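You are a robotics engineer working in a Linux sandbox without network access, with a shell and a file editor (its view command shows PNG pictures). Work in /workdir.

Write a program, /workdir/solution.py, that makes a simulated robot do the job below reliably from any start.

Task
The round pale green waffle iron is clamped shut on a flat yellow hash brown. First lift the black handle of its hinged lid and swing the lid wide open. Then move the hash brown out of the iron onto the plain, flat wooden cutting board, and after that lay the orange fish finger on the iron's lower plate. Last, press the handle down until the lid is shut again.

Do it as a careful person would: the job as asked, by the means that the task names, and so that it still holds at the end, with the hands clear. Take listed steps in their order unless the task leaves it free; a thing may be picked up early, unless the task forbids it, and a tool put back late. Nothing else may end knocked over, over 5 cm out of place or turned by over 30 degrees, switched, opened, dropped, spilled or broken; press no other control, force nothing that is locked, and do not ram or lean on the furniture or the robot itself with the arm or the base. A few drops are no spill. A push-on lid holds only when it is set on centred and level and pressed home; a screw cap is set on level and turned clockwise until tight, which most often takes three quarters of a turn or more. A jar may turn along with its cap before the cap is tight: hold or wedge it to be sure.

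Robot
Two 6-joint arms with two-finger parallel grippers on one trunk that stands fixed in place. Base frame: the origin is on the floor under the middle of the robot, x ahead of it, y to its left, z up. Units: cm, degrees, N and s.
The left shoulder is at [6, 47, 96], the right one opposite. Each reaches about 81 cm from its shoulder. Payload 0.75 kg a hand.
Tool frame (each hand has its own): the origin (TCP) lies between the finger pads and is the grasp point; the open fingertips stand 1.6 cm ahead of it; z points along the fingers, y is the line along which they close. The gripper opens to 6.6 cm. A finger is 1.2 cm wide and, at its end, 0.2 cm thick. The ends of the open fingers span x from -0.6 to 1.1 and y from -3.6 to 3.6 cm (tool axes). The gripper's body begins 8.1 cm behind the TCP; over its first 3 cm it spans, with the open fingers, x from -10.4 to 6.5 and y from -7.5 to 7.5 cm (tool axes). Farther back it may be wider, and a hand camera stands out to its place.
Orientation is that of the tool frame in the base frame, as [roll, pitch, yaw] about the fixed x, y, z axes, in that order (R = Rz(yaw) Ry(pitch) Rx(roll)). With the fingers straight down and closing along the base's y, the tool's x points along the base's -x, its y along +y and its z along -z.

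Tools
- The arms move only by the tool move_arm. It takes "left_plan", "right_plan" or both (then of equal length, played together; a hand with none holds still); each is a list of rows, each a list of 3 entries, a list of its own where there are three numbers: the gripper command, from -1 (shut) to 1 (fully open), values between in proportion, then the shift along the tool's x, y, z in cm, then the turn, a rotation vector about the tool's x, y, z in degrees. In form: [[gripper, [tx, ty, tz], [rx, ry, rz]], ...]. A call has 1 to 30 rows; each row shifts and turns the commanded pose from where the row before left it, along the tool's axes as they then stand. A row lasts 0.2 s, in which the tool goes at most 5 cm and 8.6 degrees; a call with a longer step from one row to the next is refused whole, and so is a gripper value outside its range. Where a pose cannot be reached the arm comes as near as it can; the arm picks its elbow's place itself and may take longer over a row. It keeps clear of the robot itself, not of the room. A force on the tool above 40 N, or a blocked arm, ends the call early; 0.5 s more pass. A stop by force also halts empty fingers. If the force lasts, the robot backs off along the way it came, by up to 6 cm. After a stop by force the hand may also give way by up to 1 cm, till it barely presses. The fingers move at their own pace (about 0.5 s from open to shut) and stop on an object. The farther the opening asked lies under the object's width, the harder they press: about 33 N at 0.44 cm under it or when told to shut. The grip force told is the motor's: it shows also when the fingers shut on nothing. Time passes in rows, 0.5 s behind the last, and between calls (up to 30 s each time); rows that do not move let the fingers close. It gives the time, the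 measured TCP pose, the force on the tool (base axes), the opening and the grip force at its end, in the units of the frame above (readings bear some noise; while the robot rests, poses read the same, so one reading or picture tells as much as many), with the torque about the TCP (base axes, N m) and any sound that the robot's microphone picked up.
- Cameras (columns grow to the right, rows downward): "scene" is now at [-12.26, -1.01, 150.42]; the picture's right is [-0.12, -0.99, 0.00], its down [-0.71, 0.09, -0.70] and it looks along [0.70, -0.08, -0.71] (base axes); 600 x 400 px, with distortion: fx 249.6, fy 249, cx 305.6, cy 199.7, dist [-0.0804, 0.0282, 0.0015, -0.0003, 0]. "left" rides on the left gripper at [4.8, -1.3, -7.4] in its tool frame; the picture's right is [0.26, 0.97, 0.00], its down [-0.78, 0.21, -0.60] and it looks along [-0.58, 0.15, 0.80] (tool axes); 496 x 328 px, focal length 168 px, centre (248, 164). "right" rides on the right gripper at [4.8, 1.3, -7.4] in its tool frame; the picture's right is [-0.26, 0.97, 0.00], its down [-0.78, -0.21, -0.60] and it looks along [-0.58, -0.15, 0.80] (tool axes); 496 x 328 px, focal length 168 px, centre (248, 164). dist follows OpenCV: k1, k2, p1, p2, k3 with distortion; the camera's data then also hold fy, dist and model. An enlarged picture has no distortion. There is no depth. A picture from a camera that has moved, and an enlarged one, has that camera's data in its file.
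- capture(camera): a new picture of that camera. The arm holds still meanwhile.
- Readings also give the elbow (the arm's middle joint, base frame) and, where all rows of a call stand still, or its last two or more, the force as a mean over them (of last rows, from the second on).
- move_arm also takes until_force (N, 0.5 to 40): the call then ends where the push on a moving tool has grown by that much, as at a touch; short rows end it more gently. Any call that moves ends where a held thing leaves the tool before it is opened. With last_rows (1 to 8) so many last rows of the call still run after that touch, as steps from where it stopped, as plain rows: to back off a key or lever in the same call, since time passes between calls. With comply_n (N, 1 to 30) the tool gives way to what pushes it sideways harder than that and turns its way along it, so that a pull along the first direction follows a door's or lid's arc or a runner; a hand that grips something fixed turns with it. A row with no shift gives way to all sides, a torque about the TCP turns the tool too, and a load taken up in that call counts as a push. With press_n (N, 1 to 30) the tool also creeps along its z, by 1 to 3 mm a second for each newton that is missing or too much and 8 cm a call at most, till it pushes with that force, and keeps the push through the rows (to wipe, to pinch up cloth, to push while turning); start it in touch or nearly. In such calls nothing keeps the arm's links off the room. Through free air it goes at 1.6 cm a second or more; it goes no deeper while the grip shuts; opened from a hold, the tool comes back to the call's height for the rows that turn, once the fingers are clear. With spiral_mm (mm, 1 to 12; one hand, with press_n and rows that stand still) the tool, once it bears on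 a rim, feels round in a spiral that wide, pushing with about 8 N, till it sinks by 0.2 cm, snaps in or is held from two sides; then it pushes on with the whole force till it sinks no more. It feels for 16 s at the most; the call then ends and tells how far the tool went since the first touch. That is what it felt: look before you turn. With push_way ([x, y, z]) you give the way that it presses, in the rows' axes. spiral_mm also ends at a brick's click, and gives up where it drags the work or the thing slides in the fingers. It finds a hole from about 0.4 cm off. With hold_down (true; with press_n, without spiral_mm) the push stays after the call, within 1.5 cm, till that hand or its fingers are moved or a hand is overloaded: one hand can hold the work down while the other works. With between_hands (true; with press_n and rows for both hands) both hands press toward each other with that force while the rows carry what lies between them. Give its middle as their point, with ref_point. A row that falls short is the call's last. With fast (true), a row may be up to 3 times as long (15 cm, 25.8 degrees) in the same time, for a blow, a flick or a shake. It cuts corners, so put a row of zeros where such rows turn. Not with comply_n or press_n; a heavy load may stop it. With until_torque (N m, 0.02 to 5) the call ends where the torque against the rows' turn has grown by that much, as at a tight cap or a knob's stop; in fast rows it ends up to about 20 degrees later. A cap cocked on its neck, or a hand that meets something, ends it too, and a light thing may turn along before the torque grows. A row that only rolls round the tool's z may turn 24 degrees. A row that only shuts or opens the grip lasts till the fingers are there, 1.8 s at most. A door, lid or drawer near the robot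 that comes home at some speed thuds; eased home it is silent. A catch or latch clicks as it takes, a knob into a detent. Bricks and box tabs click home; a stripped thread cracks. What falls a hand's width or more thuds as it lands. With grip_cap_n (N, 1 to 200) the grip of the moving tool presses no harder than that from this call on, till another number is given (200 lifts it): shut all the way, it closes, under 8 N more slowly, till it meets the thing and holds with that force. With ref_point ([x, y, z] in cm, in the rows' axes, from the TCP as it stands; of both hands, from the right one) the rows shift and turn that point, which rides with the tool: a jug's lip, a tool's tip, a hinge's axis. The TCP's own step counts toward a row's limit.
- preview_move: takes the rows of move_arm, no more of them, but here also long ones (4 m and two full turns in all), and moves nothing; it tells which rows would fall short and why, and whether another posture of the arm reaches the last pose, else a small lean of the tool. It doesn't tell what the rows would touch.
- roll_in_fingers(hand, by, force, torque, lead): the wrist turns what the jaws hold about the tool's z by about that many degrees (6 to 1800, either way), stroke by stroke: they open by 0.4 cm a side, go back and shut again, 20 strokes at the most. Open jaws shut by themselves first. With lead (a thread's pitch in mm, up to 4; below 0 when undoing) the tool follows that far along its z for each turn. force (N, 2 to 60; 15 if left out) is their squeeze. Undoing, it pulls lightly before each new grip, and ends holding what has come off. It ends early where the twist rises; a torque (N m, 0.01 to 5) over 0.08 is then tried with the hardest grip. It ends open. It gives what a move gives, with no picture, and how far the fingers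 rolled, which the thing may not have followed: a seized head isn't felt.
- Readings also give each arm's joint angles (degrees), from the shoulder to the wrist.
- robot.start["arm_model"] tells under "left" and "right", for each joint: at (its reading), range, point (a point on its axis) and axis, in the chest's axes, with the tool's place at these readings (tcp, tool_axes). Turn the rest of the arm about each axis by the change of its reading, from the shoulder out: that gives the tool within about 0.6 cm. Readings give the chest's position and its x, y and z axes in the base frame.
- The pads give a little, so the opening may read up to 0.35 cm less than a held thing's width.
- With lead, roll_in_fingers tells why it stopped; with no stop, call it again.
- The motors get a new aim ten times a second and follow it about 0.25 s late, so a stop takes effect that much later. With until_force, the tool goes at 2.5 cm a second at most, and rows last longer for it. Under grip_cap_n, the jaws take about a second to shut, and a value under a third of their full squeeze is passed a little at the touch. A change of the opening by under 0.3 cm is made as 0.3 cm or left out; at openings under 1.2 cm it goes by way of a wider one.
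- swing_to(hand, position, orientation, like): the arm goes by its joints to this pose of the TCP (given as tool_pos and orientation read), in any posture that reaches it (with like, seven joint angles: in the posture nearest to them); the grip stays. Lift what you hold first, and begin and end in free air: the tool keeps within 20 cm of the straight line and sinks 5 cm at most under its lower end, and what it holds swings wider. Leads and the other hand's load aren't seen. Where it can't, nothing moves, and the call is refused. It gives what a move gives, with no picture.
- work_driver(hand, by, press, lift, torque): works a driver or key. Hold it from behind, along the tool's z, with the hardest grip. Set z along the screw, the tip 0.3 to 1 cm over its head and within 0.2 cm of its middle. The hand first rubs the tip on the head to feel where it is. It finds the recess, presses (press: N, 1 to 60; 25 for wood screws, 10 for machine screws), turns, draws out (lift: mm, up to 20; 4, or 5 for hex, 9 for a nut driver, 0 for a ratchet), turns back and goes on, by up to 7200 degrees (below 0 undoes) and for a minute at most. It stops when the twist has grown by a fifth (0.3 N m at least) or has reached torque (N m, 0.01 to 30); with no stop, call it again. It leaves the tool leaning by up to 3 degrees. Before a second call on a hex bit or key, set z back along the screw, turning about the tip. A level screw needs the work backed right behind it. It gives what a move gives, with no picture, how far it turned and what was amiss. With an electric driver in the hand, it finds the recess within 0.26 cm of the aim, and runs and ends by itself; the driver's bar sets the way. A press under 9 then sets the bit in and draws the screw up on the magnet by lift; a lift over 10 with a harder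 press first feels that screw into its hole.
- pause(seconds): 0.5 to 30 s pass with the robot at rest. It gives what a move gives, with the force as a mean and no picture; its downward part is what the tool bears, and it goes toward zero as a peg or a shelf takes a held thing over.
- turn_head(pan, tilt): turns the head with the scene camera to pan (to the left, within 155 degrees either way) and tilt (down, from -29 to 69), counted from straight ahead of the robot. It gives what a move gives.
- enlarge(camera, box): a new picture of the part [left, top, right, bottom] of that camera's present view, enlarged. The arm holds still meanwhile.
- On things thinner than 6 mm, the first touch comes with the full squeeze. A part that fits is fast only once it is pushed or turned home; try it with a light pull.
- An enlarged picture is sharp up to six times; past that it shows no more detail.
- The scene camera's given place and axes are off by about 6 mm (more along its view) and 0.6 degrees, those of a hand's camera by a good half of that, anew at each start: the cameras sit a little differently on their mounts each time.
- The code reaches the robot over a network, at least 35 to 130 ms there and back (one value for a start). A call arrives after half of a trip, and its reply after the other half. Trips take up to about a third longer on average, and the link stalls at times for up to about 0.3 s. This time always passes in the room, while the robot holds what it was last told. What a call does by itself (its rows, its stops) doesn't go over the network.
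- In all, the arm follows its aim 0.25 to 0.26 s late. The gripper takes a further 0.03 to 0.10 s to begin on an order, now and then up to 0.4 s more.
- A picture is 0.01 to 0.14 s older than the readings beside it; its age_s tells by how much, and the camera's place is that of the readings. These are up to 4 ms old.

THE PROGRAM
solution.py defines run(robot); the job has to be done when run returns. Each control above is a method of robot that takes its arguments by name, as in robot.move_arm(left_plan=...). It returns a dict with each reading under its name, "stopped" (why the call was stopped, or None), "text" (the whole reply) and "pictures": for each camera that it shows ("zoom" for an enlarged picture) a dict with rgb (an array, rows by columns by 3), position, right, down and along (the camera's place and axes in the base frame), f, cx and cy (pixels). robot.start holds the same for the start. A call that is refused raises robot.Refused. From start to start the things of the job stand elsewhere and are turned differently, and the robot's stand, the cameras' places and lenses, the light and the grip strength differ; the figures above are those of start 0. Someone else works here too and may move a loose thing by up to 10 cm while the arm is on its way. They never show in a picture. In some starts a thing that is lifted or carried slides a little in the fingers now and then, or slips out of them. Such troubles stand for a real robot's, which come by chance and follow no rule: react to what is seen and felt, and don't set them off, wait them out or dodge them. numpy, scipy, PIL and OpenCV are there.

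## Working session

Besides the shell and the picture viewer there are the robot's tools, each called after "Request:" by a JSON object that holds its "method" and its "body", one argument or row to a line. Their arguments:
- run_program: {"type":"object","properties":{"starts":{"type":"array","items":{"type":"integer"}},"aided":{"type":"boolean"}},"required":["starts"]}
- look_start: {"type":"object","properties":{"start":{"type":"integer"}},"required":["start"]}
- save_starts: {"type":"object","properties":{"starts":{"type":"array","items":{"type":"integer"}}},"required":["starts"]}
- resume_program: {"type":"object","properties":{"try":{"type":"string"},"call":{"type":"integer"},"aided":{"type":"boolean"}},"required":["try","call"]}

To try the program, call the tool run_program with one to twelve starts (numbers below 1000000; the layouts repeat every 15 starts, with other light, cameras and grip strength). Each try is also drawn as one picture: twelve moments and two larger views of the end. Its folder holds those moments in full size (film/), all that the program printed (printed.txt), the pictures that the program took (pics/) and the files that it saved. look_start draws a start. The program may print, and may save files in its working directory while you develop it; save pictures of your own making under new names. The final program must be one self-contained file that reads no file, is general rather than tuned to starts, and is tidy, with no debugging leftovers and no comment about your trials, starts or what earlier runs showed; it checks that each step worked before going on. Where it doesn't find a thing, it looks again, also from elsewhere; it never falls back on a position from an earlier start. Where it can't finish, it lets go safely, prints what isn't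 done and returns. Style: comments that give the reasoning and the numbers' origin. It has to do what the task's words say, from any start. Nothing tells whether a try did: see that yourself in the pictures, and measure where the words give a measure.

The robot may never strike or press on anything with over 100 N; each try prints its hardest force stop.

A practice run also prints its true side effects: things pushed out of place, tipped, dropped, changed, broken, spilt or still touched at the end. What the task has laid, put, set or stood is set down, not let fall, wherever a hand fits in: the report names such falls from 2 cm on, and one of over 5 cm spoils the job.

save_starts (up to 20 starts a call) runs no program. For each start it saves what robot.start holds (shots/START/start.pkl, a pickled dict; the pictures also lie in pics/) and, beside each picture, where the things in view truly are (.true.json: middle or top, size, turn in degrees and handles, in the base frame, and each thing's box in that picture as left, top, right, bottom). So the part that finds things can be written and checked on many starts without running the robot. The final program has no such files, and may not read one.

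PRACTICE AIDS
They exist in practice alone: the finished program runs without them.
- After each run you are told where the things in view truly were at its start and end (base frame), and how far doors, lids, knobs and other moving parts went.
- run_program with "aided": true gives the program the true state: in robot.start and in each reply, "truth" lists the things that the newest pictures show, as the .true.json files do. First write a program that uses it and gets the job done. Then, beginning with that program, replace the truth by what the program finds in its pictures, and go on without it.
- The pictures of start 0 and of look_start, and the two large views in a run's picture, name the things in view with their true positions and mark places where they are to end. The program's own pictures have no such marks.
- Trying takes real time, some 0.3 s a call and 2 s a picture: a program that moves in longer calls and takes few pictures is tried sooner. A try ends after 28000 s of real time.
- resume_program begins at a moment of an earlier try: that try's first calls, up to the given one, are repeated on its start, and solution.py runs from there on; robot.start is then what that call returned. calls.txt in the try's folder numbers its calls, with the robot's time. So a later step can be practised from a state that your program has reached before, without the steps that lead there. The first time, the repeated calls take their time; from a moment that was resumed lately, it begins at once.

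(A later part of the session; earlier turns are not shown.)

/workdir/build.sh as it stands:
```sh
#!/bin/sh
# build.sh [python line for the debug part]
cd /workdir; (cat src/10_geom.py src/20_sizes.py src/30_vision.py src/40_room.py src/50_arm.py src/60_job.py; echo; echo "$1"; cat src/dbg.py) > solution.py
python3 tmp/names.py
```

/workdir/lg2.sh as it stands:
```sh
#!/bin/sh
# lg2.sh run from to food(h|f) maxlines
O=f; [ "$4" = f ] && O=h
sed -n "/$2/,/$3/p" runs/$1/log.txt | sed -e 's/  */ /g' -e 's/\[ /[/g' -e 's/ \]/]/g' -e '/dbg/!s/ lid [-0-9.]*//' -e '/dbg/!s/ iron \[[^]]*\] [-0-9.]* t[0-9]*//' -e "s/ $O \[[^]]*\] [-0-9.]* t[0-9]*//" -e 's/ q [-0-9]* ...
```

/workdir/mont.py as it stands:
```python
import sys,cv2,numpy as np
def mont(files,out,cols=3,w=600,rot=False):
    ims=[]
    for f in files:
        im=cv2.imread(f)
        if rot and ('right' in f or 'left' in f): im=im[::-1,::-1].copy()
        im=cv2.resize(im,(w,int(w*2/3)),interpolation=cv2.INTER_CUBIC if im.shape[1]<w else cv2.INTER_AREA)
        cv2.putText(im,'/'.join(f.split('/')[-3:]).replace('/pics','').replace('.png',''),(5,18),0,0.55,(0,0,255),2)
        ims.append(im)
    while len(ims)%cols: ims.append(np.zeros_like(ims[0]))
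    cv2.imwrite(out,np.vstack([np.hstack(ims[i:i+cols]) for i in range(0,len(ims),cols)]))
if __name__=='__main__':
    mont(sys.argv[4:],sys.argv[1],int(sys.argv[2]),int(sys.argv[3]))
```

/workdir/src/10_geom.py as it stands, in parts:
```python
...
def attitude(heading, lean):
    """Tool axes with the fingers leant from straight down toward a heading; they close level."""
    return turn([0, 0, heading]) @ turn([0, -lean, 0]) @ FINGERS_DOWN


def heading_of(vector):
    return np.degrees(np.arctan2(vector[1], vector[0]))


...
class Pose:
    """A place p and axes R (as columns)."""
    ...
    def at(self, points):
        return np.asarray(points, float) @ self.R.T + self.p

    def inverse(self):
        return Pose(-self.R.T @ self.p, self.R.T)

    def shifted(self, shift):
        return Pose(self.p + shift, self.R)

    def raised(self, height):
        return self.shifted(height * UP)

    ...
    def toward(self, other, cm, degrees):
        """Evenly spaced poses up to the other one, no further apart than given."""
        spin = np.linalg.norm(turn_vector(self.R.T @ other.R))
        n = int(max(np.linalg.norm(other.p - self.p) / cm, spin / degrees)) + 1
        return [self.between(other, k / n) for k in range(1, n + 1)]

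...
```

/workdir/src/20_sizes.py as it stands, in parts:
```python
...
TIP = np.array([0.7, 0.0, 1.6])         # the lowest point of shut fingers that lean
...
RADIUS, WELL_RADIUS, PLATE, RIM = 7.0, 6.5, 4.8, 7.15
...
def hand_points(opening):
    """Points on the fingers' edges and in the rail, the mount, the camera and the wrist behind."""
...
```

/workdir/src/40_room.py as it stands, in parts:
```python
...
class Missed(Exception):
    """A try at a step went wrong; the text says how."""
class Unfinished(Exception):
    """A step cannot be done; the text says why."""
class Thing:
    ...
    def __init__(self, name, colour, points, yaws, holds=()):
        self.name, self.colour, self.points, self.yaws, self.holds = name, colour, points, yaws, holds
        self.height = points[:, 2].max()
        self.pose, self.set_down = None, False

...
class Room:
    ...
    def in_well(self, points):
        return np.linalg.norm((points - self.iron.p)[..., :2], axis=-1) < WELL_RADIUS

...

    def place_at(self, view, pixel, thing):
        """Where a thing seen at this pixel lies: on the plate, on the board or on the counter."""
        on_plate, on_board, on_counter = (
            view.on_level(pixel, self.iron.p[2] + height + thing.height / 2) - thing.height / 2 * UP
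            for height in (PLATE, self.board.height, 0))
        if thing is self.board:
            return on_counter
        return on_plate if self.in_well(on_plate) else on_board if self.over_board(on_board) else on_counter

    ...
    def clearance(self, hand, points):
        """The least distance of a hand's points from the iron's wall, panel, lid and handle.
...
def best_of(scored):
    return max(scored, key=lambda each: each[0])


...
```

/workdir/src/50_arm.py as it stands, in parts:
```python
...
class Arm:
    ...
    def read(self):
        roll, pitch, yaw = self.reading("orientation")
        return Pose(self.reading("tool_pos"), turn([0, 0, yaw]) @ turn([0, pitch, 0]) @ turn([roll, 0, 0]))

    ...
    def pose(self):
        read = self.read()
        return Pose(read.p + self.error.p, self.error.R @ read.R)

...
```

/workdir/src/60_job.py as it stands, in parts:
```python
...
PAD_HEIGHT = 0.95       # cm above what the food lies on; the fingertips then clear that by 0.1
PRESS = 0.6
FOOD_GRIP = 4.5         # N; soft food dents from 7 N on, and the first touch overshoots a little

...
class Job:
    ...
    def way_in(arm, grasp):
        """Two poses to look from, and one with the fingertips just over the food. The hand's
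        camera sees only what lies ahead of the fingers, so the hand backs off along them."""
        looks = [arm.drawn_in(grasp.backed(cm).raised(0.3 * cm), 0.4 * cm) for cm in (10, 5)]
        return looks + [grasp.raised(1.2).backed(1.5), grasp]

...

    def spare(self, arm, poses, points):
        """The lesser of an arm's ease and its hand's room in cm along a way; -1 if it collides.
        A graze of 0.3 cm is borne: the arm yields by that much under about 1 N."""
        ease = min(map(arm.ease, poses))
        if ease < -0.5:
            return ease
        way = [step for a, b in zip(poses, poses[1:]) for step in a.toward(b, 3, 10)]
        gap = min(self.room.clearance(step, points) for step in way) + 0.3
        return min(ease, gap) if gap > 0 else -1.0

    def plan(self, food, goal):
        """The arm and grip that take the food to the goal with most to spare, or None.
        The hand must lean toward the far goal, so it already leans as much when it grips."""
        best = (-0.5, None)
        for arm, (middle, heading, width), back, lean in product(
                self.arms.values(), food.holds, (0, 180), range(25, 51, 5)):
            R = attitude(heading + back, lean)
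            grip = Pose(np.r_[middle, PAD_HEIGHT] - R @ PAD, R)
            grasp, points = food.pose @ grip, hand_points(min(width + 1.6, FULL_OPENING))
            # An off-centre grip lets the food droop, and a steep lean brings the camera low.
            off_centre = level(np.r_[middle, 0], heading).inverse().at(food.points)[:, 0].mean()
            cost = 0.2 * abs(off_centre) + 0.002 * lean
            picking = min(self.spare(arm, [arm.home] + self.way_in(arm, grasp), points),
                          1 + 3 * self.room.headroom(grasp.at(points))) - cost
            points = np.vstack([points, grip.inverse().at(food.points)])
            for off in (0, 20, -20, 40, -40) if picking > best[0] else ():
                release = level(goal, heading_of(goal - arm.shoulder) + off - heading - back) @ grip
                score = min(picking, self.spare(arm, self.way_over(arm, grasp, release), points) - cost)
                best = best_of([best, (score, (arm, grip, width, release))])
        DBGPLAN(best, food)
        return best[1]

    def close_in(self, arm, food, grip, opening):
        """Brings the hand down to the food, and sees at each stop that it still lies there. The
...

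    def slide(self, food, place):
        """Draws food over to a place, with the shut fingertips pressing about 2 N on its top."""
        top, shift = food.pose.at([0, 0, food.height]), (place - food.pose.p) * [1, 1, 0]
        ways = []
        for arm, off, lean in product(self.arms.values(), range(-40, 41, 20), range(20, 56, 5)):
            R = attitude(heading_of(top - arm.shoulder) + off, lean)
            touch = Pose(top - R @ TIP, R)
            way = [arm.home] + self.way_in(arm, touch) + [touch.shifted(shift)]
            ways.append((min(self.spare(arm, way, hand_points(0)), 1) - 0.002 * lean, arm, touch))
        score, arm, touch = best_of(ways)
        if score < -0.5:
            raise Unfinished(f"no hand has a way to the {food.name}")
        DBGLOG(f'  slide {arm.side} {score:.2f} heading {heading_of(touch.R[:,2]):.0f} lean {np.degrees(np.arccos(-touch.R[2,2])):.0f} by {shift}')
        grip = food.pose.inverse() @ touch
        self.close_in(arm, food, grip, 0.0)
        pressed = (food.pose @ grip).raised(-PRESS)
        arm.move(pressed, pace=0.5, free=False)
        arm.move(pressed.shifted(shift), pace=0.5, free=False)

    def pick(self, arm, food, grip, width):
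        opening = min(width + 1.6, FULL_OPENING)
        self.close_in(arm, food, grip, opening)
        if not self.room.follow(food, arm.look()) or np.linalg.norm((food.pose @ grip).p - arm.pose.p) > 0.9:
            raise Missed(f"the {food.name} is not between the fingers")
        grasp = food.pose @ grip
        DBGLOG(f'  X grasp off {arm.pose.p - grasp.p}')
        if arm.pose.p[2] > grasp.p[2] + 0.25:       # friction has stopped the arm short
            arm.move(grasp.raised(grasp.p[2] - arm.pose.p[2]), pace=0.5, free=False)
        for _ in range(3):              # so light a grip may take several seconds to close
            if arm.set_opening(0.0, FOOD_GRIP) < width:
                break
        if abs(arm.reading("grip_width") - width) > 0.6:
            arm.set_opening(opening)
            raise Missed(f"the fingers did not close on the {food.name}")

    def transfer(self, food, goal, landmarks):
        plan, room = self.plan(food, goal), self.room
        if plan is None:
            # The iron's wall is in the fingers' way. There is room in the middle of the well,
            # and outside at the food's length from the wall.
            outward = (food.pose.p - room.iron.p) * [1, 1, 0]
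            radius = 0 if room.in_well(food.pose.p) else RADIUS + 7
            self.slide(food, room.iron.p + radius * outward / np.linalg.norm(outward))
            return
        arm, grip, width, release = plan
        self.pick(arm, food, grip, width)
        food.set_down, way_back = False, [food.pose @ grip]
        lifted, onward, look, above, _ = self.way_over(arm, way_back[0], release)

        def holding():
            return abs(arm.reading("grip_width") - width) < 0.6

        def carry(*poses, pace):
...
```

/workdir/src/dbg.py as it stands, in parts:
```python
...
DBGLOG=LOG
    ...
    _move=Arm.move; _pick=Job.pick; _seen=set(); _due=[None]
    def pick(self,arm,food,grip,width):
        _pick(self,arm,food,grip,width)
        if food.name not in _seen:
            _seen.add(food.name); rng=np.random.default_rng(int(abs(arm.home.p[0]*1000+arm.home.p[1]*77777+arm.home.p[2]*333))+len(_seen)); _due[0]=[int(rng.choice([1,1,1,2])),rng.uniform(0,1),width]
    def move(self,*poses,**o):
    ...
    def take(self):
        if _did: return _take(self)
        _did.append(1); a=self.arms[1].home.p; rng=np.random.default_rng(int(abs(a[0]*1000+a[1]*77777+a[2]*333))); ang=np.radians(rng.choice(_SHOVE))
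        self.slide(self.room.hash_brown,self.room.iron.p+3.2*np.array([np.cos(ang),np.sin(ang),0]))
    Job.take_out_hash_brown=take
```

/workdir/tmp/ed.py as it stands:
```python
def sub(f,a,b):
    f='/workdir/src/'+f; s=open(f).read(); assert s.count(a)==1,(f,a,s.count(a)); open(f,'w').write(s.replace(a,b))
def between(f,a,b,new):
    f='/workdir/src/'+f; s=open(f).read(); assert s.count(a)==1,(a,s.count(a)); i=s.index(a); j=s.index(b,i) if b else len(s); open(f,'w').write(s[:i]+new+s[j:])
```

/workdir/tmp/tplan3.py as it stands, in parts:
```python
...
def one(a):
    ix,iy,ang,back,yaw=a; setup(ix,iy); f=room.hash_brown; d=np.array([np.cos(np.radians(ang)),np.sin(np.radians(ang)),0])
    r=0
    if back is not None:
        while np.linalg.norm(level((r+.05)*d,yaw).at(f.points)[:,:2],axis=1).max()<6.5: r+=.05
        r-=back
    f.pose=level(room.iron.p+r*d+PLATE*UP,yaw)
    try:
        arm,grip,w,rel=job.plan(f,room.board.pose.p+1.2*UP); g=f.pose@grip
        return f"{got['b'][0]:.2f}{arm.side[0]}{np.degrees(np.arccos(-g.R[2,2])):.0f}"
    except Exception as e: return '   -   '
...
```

```bash
cd /workdir; python3 - <<'E'
exec(open('/workdir/tmp/ed.py').read())
f='60_job.py'
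between(f,'    def spare(self','    def plan(self','''    def spare(self, arm, poses, points, graze=0.3):
        """The lesser of an arm's ease and its hand's room in cm along a way; -1 if it collides.
        A slight graze is borne: the arm yields by 0.3 cm under about 1 N."""
        ease = min(map(arm.ease, poses))
        if ease < -0.5:
            return ease
        way = [step for a, b in zip(poses, poses[1:]) for step in a.toward(b, 3, 10)]
        gap = min(self.room.clearance(step, points) for step in way)
        return min(ease, gap + 0.3) if gap > -graze else -1.0

''')
sub(f,'def plan(self, food, goal):','def plan(self, food, goal, graze):')
sub(f,'self.way_in(arm, grasp), points),\n','self.way_in(arm, grasp), points, graze),\n')
between(f,'    def slide(self','    def pick(self','''    def slide(self, food, shift):
        """Draws food along with the fingertips on its top. Their rubber drags it only while the
        fingers lean by under 40 degrees, and the better the less they lean."""
        top, opening, ways = food.pose.at([0, 0, food.height]), 1.4, []
        for arm, off, lean in product(self.arms.values(), range(-40, 41, 20), range(10, 41, 5)):
            R = attitude(heading_of(top - arm.shoulder) + off, lean)
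            touch = Pose(top - R @ TIP, R)
            way = [arm.home] + self.way_in(arm, touch) + [touch.shifted(shift)]
            spare = self.spare(arm, way, hand_points(opening))
            if spare > -0.5:
                ways.append((min(spare, 0.5) - 0.04 * lean, arm, food.pose.inverse() @ touch))
        if not ways:
            raise Unfinished(f"no hand has a way to the {food.name}")
        _, arm, grip = best_of(ways)
        DBGLOG(f'  slide {arm.side} {_:.2f} heading {heading_of((food.pose@grip).R[:,2]):.0f} lean {np.degrees(np.arccos(-(food.pose@grip).R[2,2])):.0f} by {shift}')
        self.close_in(arm, food, grip, opening)
        pressed = (food.pose @ grip).raised(-1.0)       # about 4 N
        arm.move(pressed, pressed.shifted(shift), pace=0.5, free=False)

''')
between(f,'        plan, room = self.plan(','        arm, grip, width, release = plan','''        # Food near the iron's wall is first slid clear, unless the fingers have room beside it;
        # each miss asks for more room.
        shift = self.room.way_clear(food)
        hemmed_in = np.linalg.norm(shift) > 1.2
        plan = self.plan(food, goal, -0.3 * food.misses if hemmed_in else 0.3)
        if plan is None and hemmed_in:
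            return self.slide(food, shift)
        if plan is None:
            raise Unfinished(f"no hand has a way to carry the {food.name}")
''')
sub(f,'''            raise Missed(f"the {food.name} is not between''','''            food.misses += 1
            raise Missed(f"the {food.name} is not between''')
sub(f,"PRESS = 0.6\n","")
sub(f,"tries=6","tries=8")
f='40_room.py'
sub(f,'self.pose, self.set_down = None, False','self.pose, self.set_down, self.misses = None, False, 0')
sub(f,'    def place_at(','''    def way_clear(self, food):
        """The shift that takes food away from the iron's wall: to the middle of the well, or
        outward until there is a hand's half width of 7 cm."""
        outward = (food.pose.p - self.iron.p) * [1, 1, 0]
        if self.in_well(food.pose.p):
            return -outward
        return outward * max(0, (RADIUS + 7) / np.linalg.norm(outward) - 1)

    def place_at(''')
sub('dbg.py',"self.room.iron.p+3.2*np.array([np.cos(ang),np.sin(ang),0])","3.8*np.array([np.cos(ang),np.sin(ang),0])")
E
./build.sh "_SHOVE=[30,60,150,180,300]"; sed -i 's/job.plan(f,room.board.pose.p+1.2\*UP)/job.plan(f,room.board.pose.p+1.2*UP,0)/' tmp/tplan3.py
```

```text
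undefined _DROP in top
```

Request:
{"method": "run_program", "body": {
  "starts": [39,52,54,56,57,58],
  "aided": true
}}

```text
start 39: the program ran to its end; ended at 226 s after 175 calls; force stops 0; side effects: none; picture: runs/024_start39/film.png
truly, at the start (base frame, cm): waffle iron lid middle [51.8, -3.0, 99.5], turned to -0.0 degrees (shut 0.0, open 100.0); small wooden board top [49.0, 18.0, 92.2], turned 0.0 degrees; fish finger middle [45.2, -18.5, 91.8], turned 50.0 degrees; small wooden board middle [49.0, 18.0, 91.6], turned 0.0 degrees; juice glass middle [68.0, 54.0, 95.3], turned -90.0 degrees
truly, at the end (base frame, cm): waffle iron lid middle [51.6, -2.6, 99.5], turned to -0.0 degrees (shut 0.0, open 100.0); hash brown middle [49.0, 18.5, 93.0], turned -92.0 degrees; small wooden board top [49.0, 18.0, 92.2], turned 0.0 degrees; fish finger middle [52.0, -2.9, 96.6], turned 22.0 degrees; small wooden board middle [49.0, 18.0, 91.6], turned 0.0 degrees; juice glass middle [68.0, 54.0, 95.3], turned -90.0 degrees
truly, parts that move: waffle iron lid turns from 0 (shut) to 100 (open) degrees: -0 at the start, -0 to 97.2 on the way, -0 at the end; waffle iron switch turns from -11 (shut) to 11 (open) degrees: -11 at the start, -11 to -11 on the way, -11 at the end; baking unit top drawer slides from 0 (shut) to 370 (open) mm: 0 at the start, 0 to 0 on the way, 0 at the end
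Done.

start 52: the program ran to its end; ended at 237 s after 170 calls; force stops 0; side effects: none; picture: runs/024_start52/film.png
truly, at the start (base frame, cm): waffle iron lid middle [46.8, 2.0, 99.5], turned to -0.0 degrees (shut 0.0, open 100.0); small wooden board top [44.0, 23.0, 92.2], turned 0.0 degrees; fish finger middle [51.6, -12.9, 91.8], turned 87.0 degrees; small wooden board middle [44.0, 23.0, 91.6], turned 0.0 degrees; juice glass middle [63.0, 59.0, 95.3], turned -90.0 degrees
truly, at the end (base frame, cm): waffle iron lid middle [46.4, 1.3, 99.5], turned to -0.0 degrees (shut 0.0, open 100.0); hash brown middle [44.2, 23.3, 93.0], turned -90.0 degrees; small wooden board top [44.0, 22.9, 92.2], turned 0.0 degrees; fish finger middle [47.1, 1.1, 96.6], turned 53.0 degrees; waffle iron top [46.6, 1.3, 95.8], turned -88.0 degrees; small wooden board middle [44.0, 22.9, 91.6], turned 0.0 degrees; juice glass middle [63.0, 59.0, 95.3], turned -90.0 degrees
truly, parts that move: waffle iron lid turns from 0 (shut) to 100 (open) degrees: -0 at the start, -0 to 96.6 on the way, -0 at the end; waffle iron switch turns from -11 (shut) to 11 (open) degrees: -11 at the start, -11 to -11 on the way, -11 at the end; baking unit top drawer slides from 0 (shut) to 370 (open) mm: 0 at the start, 0 to 0 on the way, 0 at the end; vacuum canister pump slides from 0 (shut) to 26 (open) mm: -0 at the start, -0 to -0 on the way, -0 at the end
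Done.

start 54: the program ran to its end; ended at 240 s after 176 calls; force stops 0; side effects: none; picture: runs/024_start54/film.png
truly, at the start (base frame, cm): waffle iron lid middle [51.8, -3.0, 99.5], turned to -0.0 degrees (shut 0.0, open 100.0); small wooden board top [49.0, 18.0, 92.2], turned 0.0 degrees; fish finger middle [45.2, -18.5, 91.8], turned 50.0 degrees; small wooden board middle [49.0, 18.0, 91.6], turned 0.0 degrees; juice glass middle [68.0, 54.0, 95.3], turned -90.0 degrees
truly, at the end (base frame, cm): waffle iron lid middle [51.8, -3.0, 99.5], turned to -0.0 degrees (shut 0.0, open 100.0); hash brown middle [49.0, 18.2, 93.0], turned -91.0 degrees; small wooden board top [49.0, 18.0, 92.2], turned 0.0 degrees; fish finger middle [52.4, -3.1, 96.6], turned 23.0 degrees; small wooden board middle [49.0, 18.0, 91.6], turned 0.0 degrees; juice glass middle [68.0, 54.0, 95.3], turned -90.0 degrees
truly, parts that move: waffle iron lid turns from 0 (shut) to 100 (open) degrees: -0 at the start, -0 to 97.9 on the way, -0 at the end; waffle iron switch turns from -11 (shut) to 11 (open) degrees: -11 at the start, -11 to -11 on the way, -11 at the end; baking unit top drawer slides from 0 (shut) to 370 (open) mm: 0 at the start, 0 to 0 on the way, 0 at the end
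Done.

start 56: the program ran to its end; ended at 246 s after 184 calls; force stops 0; side effects: none; picture: runs/024_start56/film.png
truly, at the start (base frame, cm): waffle iron lid middle [46.8, 2.0, 99.5], turned to -0.0 degrees (shut 0.0, open 100.0); small wooden board top [44.0, 23.0, 92.2], turned 0.0 degrees; fish finger middle [41.9, -13.7, 91.8], turned -58.0 degrees; small wooden board middle [44.0, 23.0, 91.6], turned 0.0 degrees; juice glass middle [63.0, 59.0, 95.3], turned -90.0 degrees
truly, at the end (base frame, cm): waffle iron lid middle [46.5, 1.7, 99.5], turned to 0.0 degrees (shut 0.0, open 100.0); hash brown middle [44.3, 23.2, 93.0], turned -31.0 degrees; small wooden board top [43.9, 22.8, 92.2], turned 0.0 degrees; fish finger middle [46.9, 1.8, 96.6], turned -107.0 degrees; small wooden board middle [43.9, 22.8, 91.6], turned 0.0 degrees; juice glass middle [63.0, 59.0, 95.3], turned -90.0 degrees
truly, parts that move: waffle iron lid turns from 0 (shut) to 100 (open) degrees: -0 at the start, -0 to 97.6 on the way, 0 at the end; waffle iron switch turns from -11 (shut) to 11 (open) degrees: -11 at the start, -11 to -11 on the way, -11 at the end; baking unit top drawer slides from 0 (shut) to 370 (open) mm: 0 at the start, 0 to 0 on the way, 0 at the end; vacuum canister pump slides from 0 (shut) to 26 (open) mm: -0 at the start, -0 to -0 on the way, -0 at the end
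Trying again: the fish finger is not where it was
Done.

start 57: the program ran to its end; ended at 230 s after 176 calls; force stops 0; side effects: none; picture: runs/024_start57/film.png
truly, at the start (base frame, cm): waffle iron lid middle [46.8, 2.0, 99.5], turned to -0.0 degrees (shut 0.0, open 100.0); small wooden board top [44.0, 23.0, 92.2], turned 0.0 degrees; fish finger middle [52.1, -13.3, 91.8], turned 115.0 degrees; small wooden board middle [44.0, 23.0, 91.6], turned 0.0 degrees; juice glass middle [63.0, 59.0, 95.3], turned -90.0 degrees
truly, at the end (base frame, cm): waffle iron lid middle [46.5, 1.7, 99.5], turned to -0.0 degrees (shut 0.0, open 100.0); hash brown middle [44.0, 23.1, 93.0], turned -90.0 degrees; small wooden board top [44.0, 23.0, 92.2], turned 0.0 degrees; fish finger middle [46.6, 1.7, 96.6], turned 53.0 degrees; small wooden board middle [44.0, 23.0, 91.6], turned 0.0 degrees; juice glass middle [63.0, 59.0, 95.3], turned -90.0 degrees
truly, parts that move: waffle iron lid turns from 0 (shut) to 100 (open) degrees: -0 at the start, -0 to 100 on the way, -0 at the end; waffle iron switch turns from -11 (shut) to 11 (open) degrees: -11 at the start, -11 to -11 on the way, -11 at the end; baking unit top drawer slides from 0 (shut) to 370 (open) mm: 0 at the start, 0 to 0 on the way, 0 at the end; vacuum canister pump slides from 0 (shut) to 26 (open) mm: -0 at the start, -0 to -0 on the way, -0 at the end
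Done.

start 58: the program ran to its end; ended at 227 s after 167 calls; force stops 0; side effects: none; picture: runs/024_start58/film.png
truly, at the start (base frame, cm): waffle iron lid middle [46.8, 2.0, 99.5], turned to -0.0 degrees (shut 0.0, open 100.0); small wooden board top [44.0, 23.0, 92.2], turned 0.0 degrees; fish finger middle [49.9, -12.7, 91.8], turned -23.0 degrees; small wooden board middle [44.0, 23.0, 91.6], turned 0.0 degrees; juice glass middle [63.0, 59.0, 95.3], turned -90.0 degrees
truly, at the end (base frame, cm): waffle iron lid middle [46.6, 1.7, 99.5], turned to -0.0 degrees (shut 0.0, open 100.0); hash brown middle [44.0, 23.3, 93.0], turned -91.0 degrees; small wooden board top [44.2, 23.2, 92.2], turned 0.0 degrees; fish finger middle [46.5, 1.6, 96.6], turned 52.0 degrees; small wooden board middle [44.2, 23.2, 91.6], turned 0.0 degrees; juice glass middle [63.0, 59.0, 95.3], turned -90.0 degrees
truly, parts that move: waffle iron lid turns from 0 (shut) to 100 (open) degrees: -0 at the start, -0 to 98.4 on the way, -0 at the end; waffle iron switch turns from -11 (shut) to 11 (open) degrees: -11 at the start, -11 to -11 on the way, -11 at the end; baking unit top drawer slides from 0 (shut) to 370 (open) mm: 0 at the start, 0 to 0 on the way, 0 at the end; vacuum canister pump slides from 0 (shut) to 26 (open) mm: -0 at the start, -0 to -0 on the way, -0 at the end
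Done.
```

```bash
cd /workdir; for s in 39 52 54 56 57 58; do echo == $s; grep -E "slide|plan|X grasp|X rel|>>>" runs/024_start$s/log.txt | sed 's/  */ /g' | cut -c1-90 | tr '\n' ';'; echo; grep -A1 -E "X (cage|above)" runs/024_start$s/log.txt | grep sight | sed 's/  */ /g' | tr '\n' ';'; echo;  grep -E "dbg.. fish" runs/024_start$s/log.txt | sed 's/.*\] //' | tr '\n' ';'; echo; done; ./lg2.sh 024_start56 "plan fish" "Trying" f 20; tail -22 runs/024_start57/log.txt | sed -e 's/  */ /g' -e 's/ [hf] \[[^]]*\] [-0-9.]* t[0-9]*//g' | cut -c1-170 | head -16
```

```text
== 39
 slide right -1.10 heading 44 lean 40 by [3.29 1.9 0. ]; plan none; slide right -1.28 heading 44 lean 40 by [-3.21 -2.1 -0. ]; plan hash brown left score 0.23 heading -34 -> -34 lean 45 pad [-0.7 -0.56 0.95] width 5.; X grasp off [0.03 0.06 0.23]; X release off [0.11 0.12 0.33]; plan fish finger right score 1.20 heading 50 -> 24 lean 40 pad [0. 0. 0.95] width 2.60; X grasp off [0.12 0.07 0.31]; X release off [ 0.16 -0.08 0.09];>>> Done.;
 dbg08 sight right [ 0.08 -0.04 0. 0.12 0.02 0.21] 0.72; dbg36 sight left [ 0.03 0.04 0.05 0.42 -0.22 0.37] 1.00; dbg48 sight right [ 0.19 -0.07 -0.12 0.48 -0.84 -0.37] 0.87; dbg55 sight right [-0.22 -0.04 0.07 -0.38 -0.34 -0.65] 0.81;
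49.7 t0 s1.00 a1.00;51.4 t0 s1.00 a1.00;51.8 t0 s1.00 a1.00;52.0 t0 s1.00 a1.00;52.1 t0 s1.00 a0.91;23.7 t0 s1.00 a1.00;
== 52
 slide left -0.57 heading -49 lean 25 by [-3.8 0. 0. ]; plan none; slide left -0.50 heading -51 lean 25 by [ 3. -0.16 -0. ]; plan hash brown left score 0.48 heading -36 -> -34 lean 30 pad [-0.7 -0.56 0.95] width 5.; X grasp off [0.05 0.15 0.03]; X release off [ 0.04 -0.04 0.01]; plan fish finger right score 1.11 heading 87 -> 50 lean 35 pad [0. 0. 0.95] width 2.60; X grasp off [ 0.13 -0.01 0.11]; X release off [ 0.18 -0.06 0.24];>>> Done.;
 dbg07 sight left [ 0.01 -0.01 -0. -0. -0.08 -0.08] 0.95; dbg35 sight left [ 0. 0.2 -0.07 0.29 -0.67 1.27] 1.00; dbg47 sight right [ 0.21 -0.11 -0.15 0.63 -1.07 0.46] 0.85; dbg54 sight left [-0.17 -0.06 0.06 0.26 0.08 -0.52] 0.73;
86.8 t0 s1.00 a1.00;87.3 t0 s1.00 a1.00;87.7 t0 s1.00 a1.00;87.7 t0 s1.00 a1.00;87.9 t0 s1.00 a1.00;50.0 t0 s1.00 a1.00;
== 54
 slide right -1.10 heading 44 lean 40 by [1.9 3.29 0. ]; plan none; slide right -1.18 heading 44 lean 40 by [-2.06 -3.07 -0. ]; plan hash brown left score 0.18 heading -34 -> -33 lean 45 pad [-0.7 -0.56 0.95] width 5.; X grasp off [-0.11 0.11 0.11]; X release off [-0.06 -0.06 0.09]; plan fish finger right score 1.20 heading 50 -> 24 lean 40 pad [0. 0. 0.95] width 2.60; X grasp off [-0.05 -0.12 0.05]; X release off [ 0.08 -0.02 0.06];>>> Done.;
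 dbg08 sight right [ 0.05 -0.03 0.01 0.01 0.27 0.28] 0.67; dbg36 sight left [ 0.01 0.15 -0. 0.25 -0.15 0.15] 1.00; dbg48 sight right [ 0.13 -0.06 -0.05 0.46 -0.69 -0.41] 0.92; dbg55 sight right [-0.23 0.02 0.08 -0.71 -0.24 -0.78] 0.76;
50.4 t0 s1.00 a1.00;49.7 t0 s1.00 a1.00;50.1 t0 s1.00 a1.00;50.2 t0 s1.00 a1.00;50.6 t1 s1.00 a0.90;23.7 t0 s1.00 a0.85;
== 56
 slide left -0.55 heading -47 lean 25 by [-3.29 1.9 0. ]; plan none; slide left -0.50 heading -68 lean 25 by [ 2.21 -1.37 -0. ]; plan hash brown left score 0.75 heading -91 -> -32 lean 35 pad [0. 0. 0.95] width 5.40; X grasp off [0.07 0. 0.01]; X release off [-0.01 -0.16 0.01]; plan fish finger right score 1.20 heading 122 -> 30 lean 40 pad [0. 0. 0.95] width 2.60;>>> Trying again: the fish finger is not where it was; plan fish finger right score 0.78 heading 121 -> 70 lean 35 pad [-1.2 0. 0.95] width 2.60; X grasp off [ 0.31 -0.14 0.04]; X release off [-0.08 -0.03 0.19];>>> Done.;
 dbg07 sight left [ 0.11 0.01 0.01 -0.34 -0.38 0.69] 0.85; dbg35 sight left [ 0. 0.22 -0.01 0.31 -0.75 1.1 ] 1.00; dbg52 sight right [ 0.16 -0.08 -0.24 0.26 -0.4 -0.47] 0.88; dbg59 sight left [-0.19 -0.01 -0.07 0.33 0.17 -0.64] 0.73;
122.3 t0 s1.00 a1.00;120.4 t0 s1.00 a1.00;121.0 t0 s1.00 a1.00;121.5 t0 s1.00 a1.00;119.9 t0 s1.00 a1.00;120.6 t0 s1.00 a1.00;120.6 t0 s1.00 a1.00;120.7 t0 s0.98 a0.99;70.9 t0 s1.00 a1.00;
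== 57
 slide left -0.57 heading -47 lean 25 by [1.9 3.29 0. ]; plan none; slide left -0.50 heading -44 lean 25 by [-1.96 -2.56 -0. ]; plan hash brown left score 1.12 heading -32 -> -32 lean 32 pad [-0.7 -0.56 0.95] width 5.; X grasp off [0.06 0.11 0.12]; X release off [ 0.12 -0.01 -0.04]; plan fish finger right score -0.06 heading 115 -> 50 lean 50 pad [0. 0. 0.95] width 2.60; X grasp off [-0.05 0.14 0.5 ]; X release off [-0.14 0.05 -0.08];>>> Done.;
 dbg07 sight left [ 0.03 -0.02 -0.02 -0.11 -0.18 -0.05] 0.82; dbg35 sight left [-0. 0.03 -0.03 0.05 -0.36 0.31] 1.00; dbg47 sight right [ 0.07 0.02 0.06 -0.09 -0.56 1.76] 0.92; dbg53 sight left [-0.4 -0.03 0.2 -0.02 -1.39 -0.04] 0.67;
115.1 t0 s1.00 a1.00;113.0 t0 s1.00 a1.00;113.1 t0 s1.00 a1.00;113.2 t0 s1.00 a0.95;113.2 t1 s1.00 a0.90;51.2 t0 s1.00 a1.00;
== 58
 slide left -0.50 heading -48 lean 25 by [1.9 3.29 0. ]; plan none; slide left -0.50 heading -45 lean 25 by [-1.72 -2.65 -0. ]; plan hash brown left score 0.93 heading -33 -> -33 lean 30 pad [-0.7 -0.56 0.95] width 5.; X grasp off [-0.03 -0.01 0.2 ]; X release off [-0.01 -0.08 0.16]; plan fish finger right score 0.33 heading -23 -> 50 lean 30 pad [0. 0. 0.95] width 2.60; X grasp off [0.16 0.03 0.09]; X release off [-0.14 0.09 0.11];>>> Done.;
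 dbg07 sight left [-0.04 -0.04 -0.01 0.18 -0.14 -0.04] 0.86; dbg35 sight left [ 0. -0.02 -0.1 0.01 -0.61 0.31] 1.00; dbg48 sight right [ 0.01 -0.05 -0.14 0.87 -0.74 1.15] 0.85; dbg54 sight left [ 0.3 -1.11 -0.49 1.98 1.48 -1.72] 0.67;
1.7 t28 s0.80 a0.48;-23.1 t0 s1.00 a1.00;-23.4 t0 s1.00 a1.00;-23.4 t0 s0.77 a1.00;-23.5 t0 s1.00 a1.00;-23.4 t0 s1.00 a1.00;50.7 t0 s0.99 a1.00;
 plan fish finger right score 1.20 heading 122 -> 30 lean 40 pad [0. 0. 0.95] width 2.60
159.2 r p[29.97 -46.93 116.02] c-r[0.19 0.14 0.04] F1 w6.59/0.0 f [41.9, -13.7, 91.8] -58.0 t0 
164.0 r p[43. -21.89 102.51] c-r[-0.01 0.22 0.21] F17 w6.59/0.0 f [41.9, -13.7, 91.8] -58.0 t0 
 dbg41 sight right [-0.6 0.84 0.79 -0. -0.3 -0.1] 0.84
 dbg42 fish finger [41.96 -13.44 90.42] 120.4 t0 s1.00 a1.00
165.6 r p[42.41 -20.96 103.28] c-r[-0.03 0.13 0.24] F3 w4.19/0.0 f [41.9, -13.7, 91.8] -58.0 t0 
166.8 r p[42.18 -17.87 97.59] c-r[-0.15 0.17 -0.29] F5 w4.19/0.0 f [41.8, -13.2, 91.8] -58.0 t0 
 dbg43 fish finger [41.53 -11.89 90.61] 121.0 t0 s1.00 a1.00
>>> Trying again: the fish finger is not where it was
 plan fish finger right score 0.78 heading 121 -> 70 lean 35 pad [-1.2 0. 0.95] width 2.60
177.7 r p[30.14 -47.12 115.92] c-r[-0.23 0.05 0.4] F8 w6.59/0.2 f [40.8, -6.3, 91.8] -58.0 t0 
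182.5 r p[42.17 -15.33 103.5] c-r[-0.11 0.35 0.22] F20 w6.59/0.1 f [40.8, -6.3, 91.8] -58.0 t0 
 dbg46 sight right [0.32 -0.36 -0.71 1.74 0.04 1.23] 0.80
 dbg47 fish finger [41.31 -6.07 90.07] 119.9 t0 s1.00 a1.00
184.1 r p[42.53 -15.53 102.8] c-r[-0.15 0.19 0.2] F20 w4.19/0.2 f [40.8, -6.3, 91.8] -58.0 t0 
185.3 r p[42.03 -11.37 97.44] c-r[-0.18 0.21 -0.3] F7 w4.19/0.1 f [40.8, -6.3, 91.8] -58.0 t0 
 dbg48 fish finger [41.11 -6.16 90.29] 120.6 t0 s1.00 a1.00
186.9 r p[42.24 -8.2 94.44] c-r[0.13 0.46 0.33] F19 w4.19/0.1 f [40.8, -6.3, 91.8] -58.0 t0 
 dbg49 fish finger [41.02 -6.19 90.29] 120.6 t0 s1.00 a1.00
188.6 r p[41.99 -7.65 92.1] c-r[-0.35 0.36 -0.15] F10 w4.16/0.0 f [40.8, -6.3, 91.8] -58.0 t0 
195.8 l p[ 29.99 46.59 115.99] c-r[ 0.34 0.3 -0.08] F2 w6.59/0.1 q 92 1 108 lid 98.8 
201.4 l p[ 52.34 13.43 119.53] c-r[ 0.23 -0.21 0.4 ] F14 w6.59/0.0 q 92 103 29 lid 98.8 iron [47.1, 2.0, 94.6] -90.0 t0 
 dbg51 sight left [-0.17 0.17 0.18 -0.33 -1.67 -0.19] 0.90
202.9 l p[ 52.21 13.5 119.78] c-r[ 0.19 -0.11 0.33] F16 w3.21/0.1 q 92 104 28 lid 98.8 iron [47.1, 2.0, 94.6] -90.0 t0 
204.3 l p[ 55.55 7. 115.29] c-r[ 0.29 -0.18 0.68] F19 w3.21/0.2 q 81 108 24 lid 98.8 iron [47.1, 2.0, 94.6] -90.0 t0 
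 dbg52 sight left [ 0.02 0.16 0.09 -0.66 -0.47 -0.29] 0.84
205.3 l p[ 55.72 6.89 115.67] c-r[ 0.2 -0.03 0.59] F20 w3.21/0.1 q 79 106 23 lid 98.8 iron [47.1, 2.0, 94.6] -90.0 t0 
206.8 l p[ 57.97 3.77 115.59] c-r[ 0.1 -0.02 0.45] F22 w3.21/0.5 q 67 95 21 lid 100.0 iron [47.1, 2.0, 94.6] -90.0 t0 
 X cage off [0.08 0.03 0.13] bias [ 0.29 -0.34 0. 0.17 -0.6 -0.81 0.22]
 dbg53 sight left [-0.4 -0.03 0.2 -0.02 -1.39 -0.04] 0.67
218.3 l p[ 38.35 3.82 100.28] c-r[-0.36 -0.05 -0.65] F9 w3.24/1.1 q 110 110 31 lid 2.3 iron [46.7, 1.7, 94.6] -88.0 t0 
219.5 l p[ 38.35 3.77 100.16] c-r[-0.25 0.05 -1.1 ] F9 w3.27/3.0 q 110 112 32 lid 2.0 iron [46.7, 1.7, 94.6] -88.0 t0 
220.8 l p[ 38.36 3.73 100.04] c-r[-0.26 0.1 -1.48] F11 w3.35/4.6 q 110 113 32 lid 1.7 iron [46.7, 1.7, 94.6] -88.0 t0 
222.2 l p[38.35 3.69 99.78] c-r[-0.24 0.15 -1.72] F12 w3.32/4.1 q 110 114 32 lid 0.7 iron [46.8, 1.7, 94.6] -88.0 t0 
223.8 l p[38.42 3.64 99.55] c-r[-0.4 0.14 -1.9 ] F15 w3.35/4.9 q 110 115 33 lid 0.1 iron [46.8, 1.7, 94.6] -88.0 t0 heard: click
225.7 l p[ 36.94 10.15 102.36] c-r[-0.29 0.22 1.31] F17 w3.21/0.1 q 121 108 37 lid -0.0 iron [46.8, 1.7, 94.6] -88.0 t0 
```

```bash
cd /workdir; tail -21 runs/024_start58/log.txt | sed -e 's/  */ /g' -e 's/ [hf] \[[^]]*\] [-0-9.]* t[0-9]*//g' | cut -c1-170 | head -12; python3 mont.py tmp/m.jpg 3 496 runs/024_start58/dbg{52,53,54}.jpg runs/024_start57/dbg{51,52,53}.jpg runs/024_start54/dbg{08,48,36}.jpg
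```

```text
 dbg52 sight left [ 0.11 0.63 0.09 -1.16 0.49 -2.38] 0.87
196.3 l p[ 51.75 12.69 118.64] c-r[-0.01 -0.19 0.46] F15 w3.2/0.0 q 90 98 33 lid 98.2 iron [47.1, 2.0, 94.6] -90.0 t0 
197.7 l p[ 54.96 5.86 114.17] c-r[ 0.16 -0.17 0.57] F17 w3.2/0.0 q 79 104 24 lid 98.2 iron [47.1, 2.0, 94.6] -90.0 t0 
 dbg53 sight left [ 0.14 -0.17 -0.02 -0.23 -0.08 -0.79] 0.78
198.6 l p[ 55.11 5.95 114.28] c-r[-0.62 0.35 2.28] F19 w3.2/0.0 q 80 106 23 lid 98.2 iron [47.1, 2.0, 94.6] -90.0 t0 
200.3 l p[ 57.24 2.58 114.02] c-r[ 0.16 -0.06 0.51] F20 w3.2/0.2 q 68 97 21 lid 98.4 iron [47.1, 2.0, 94.6] -90.0 t0 
 X cage off [-0.08 -0.08 -0.04] bias [ 0.17 -0.38 0. 0.46 0.5 -0.33 -1.07]
 dbg54 sight left [ 0.3 -1.11 -0.49 1.98 1.48 -1.72] 0.67
211.9 l p[38.03 2.68 98.93] c-r[-0.4 -0.04 -0.85] F10 w3.26/1.9 q 110 108 28 lid 2.2 iron [46.8, 1.8, 94.6] -88.0 t0 
213.1 l p[38.03 2.6 98.85] c-r[-0.51 -0.02 -1.2 ] F11 w3.3/2.3 q 110 109 29 lid 2.1 iron [46.8, 1.8, 94.6] -88.0 t0 
214.4 l p[38.03 2.58 98.77] c-r[-0.51 -0. -1.62] F14 w3.33/4.3 q 110 112 29 lid 1.9 iron [46.8, 1.8, 94.6] -88.0 t0 
216.2 l p[38.06 2.56 98.67] c-r[-0.54 0.02 -2.02] F14 w3.37/4.9 q 110 113 30 lid 1.8 iron [46.8, 1.8, 94.6] -88.0 t0 
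```

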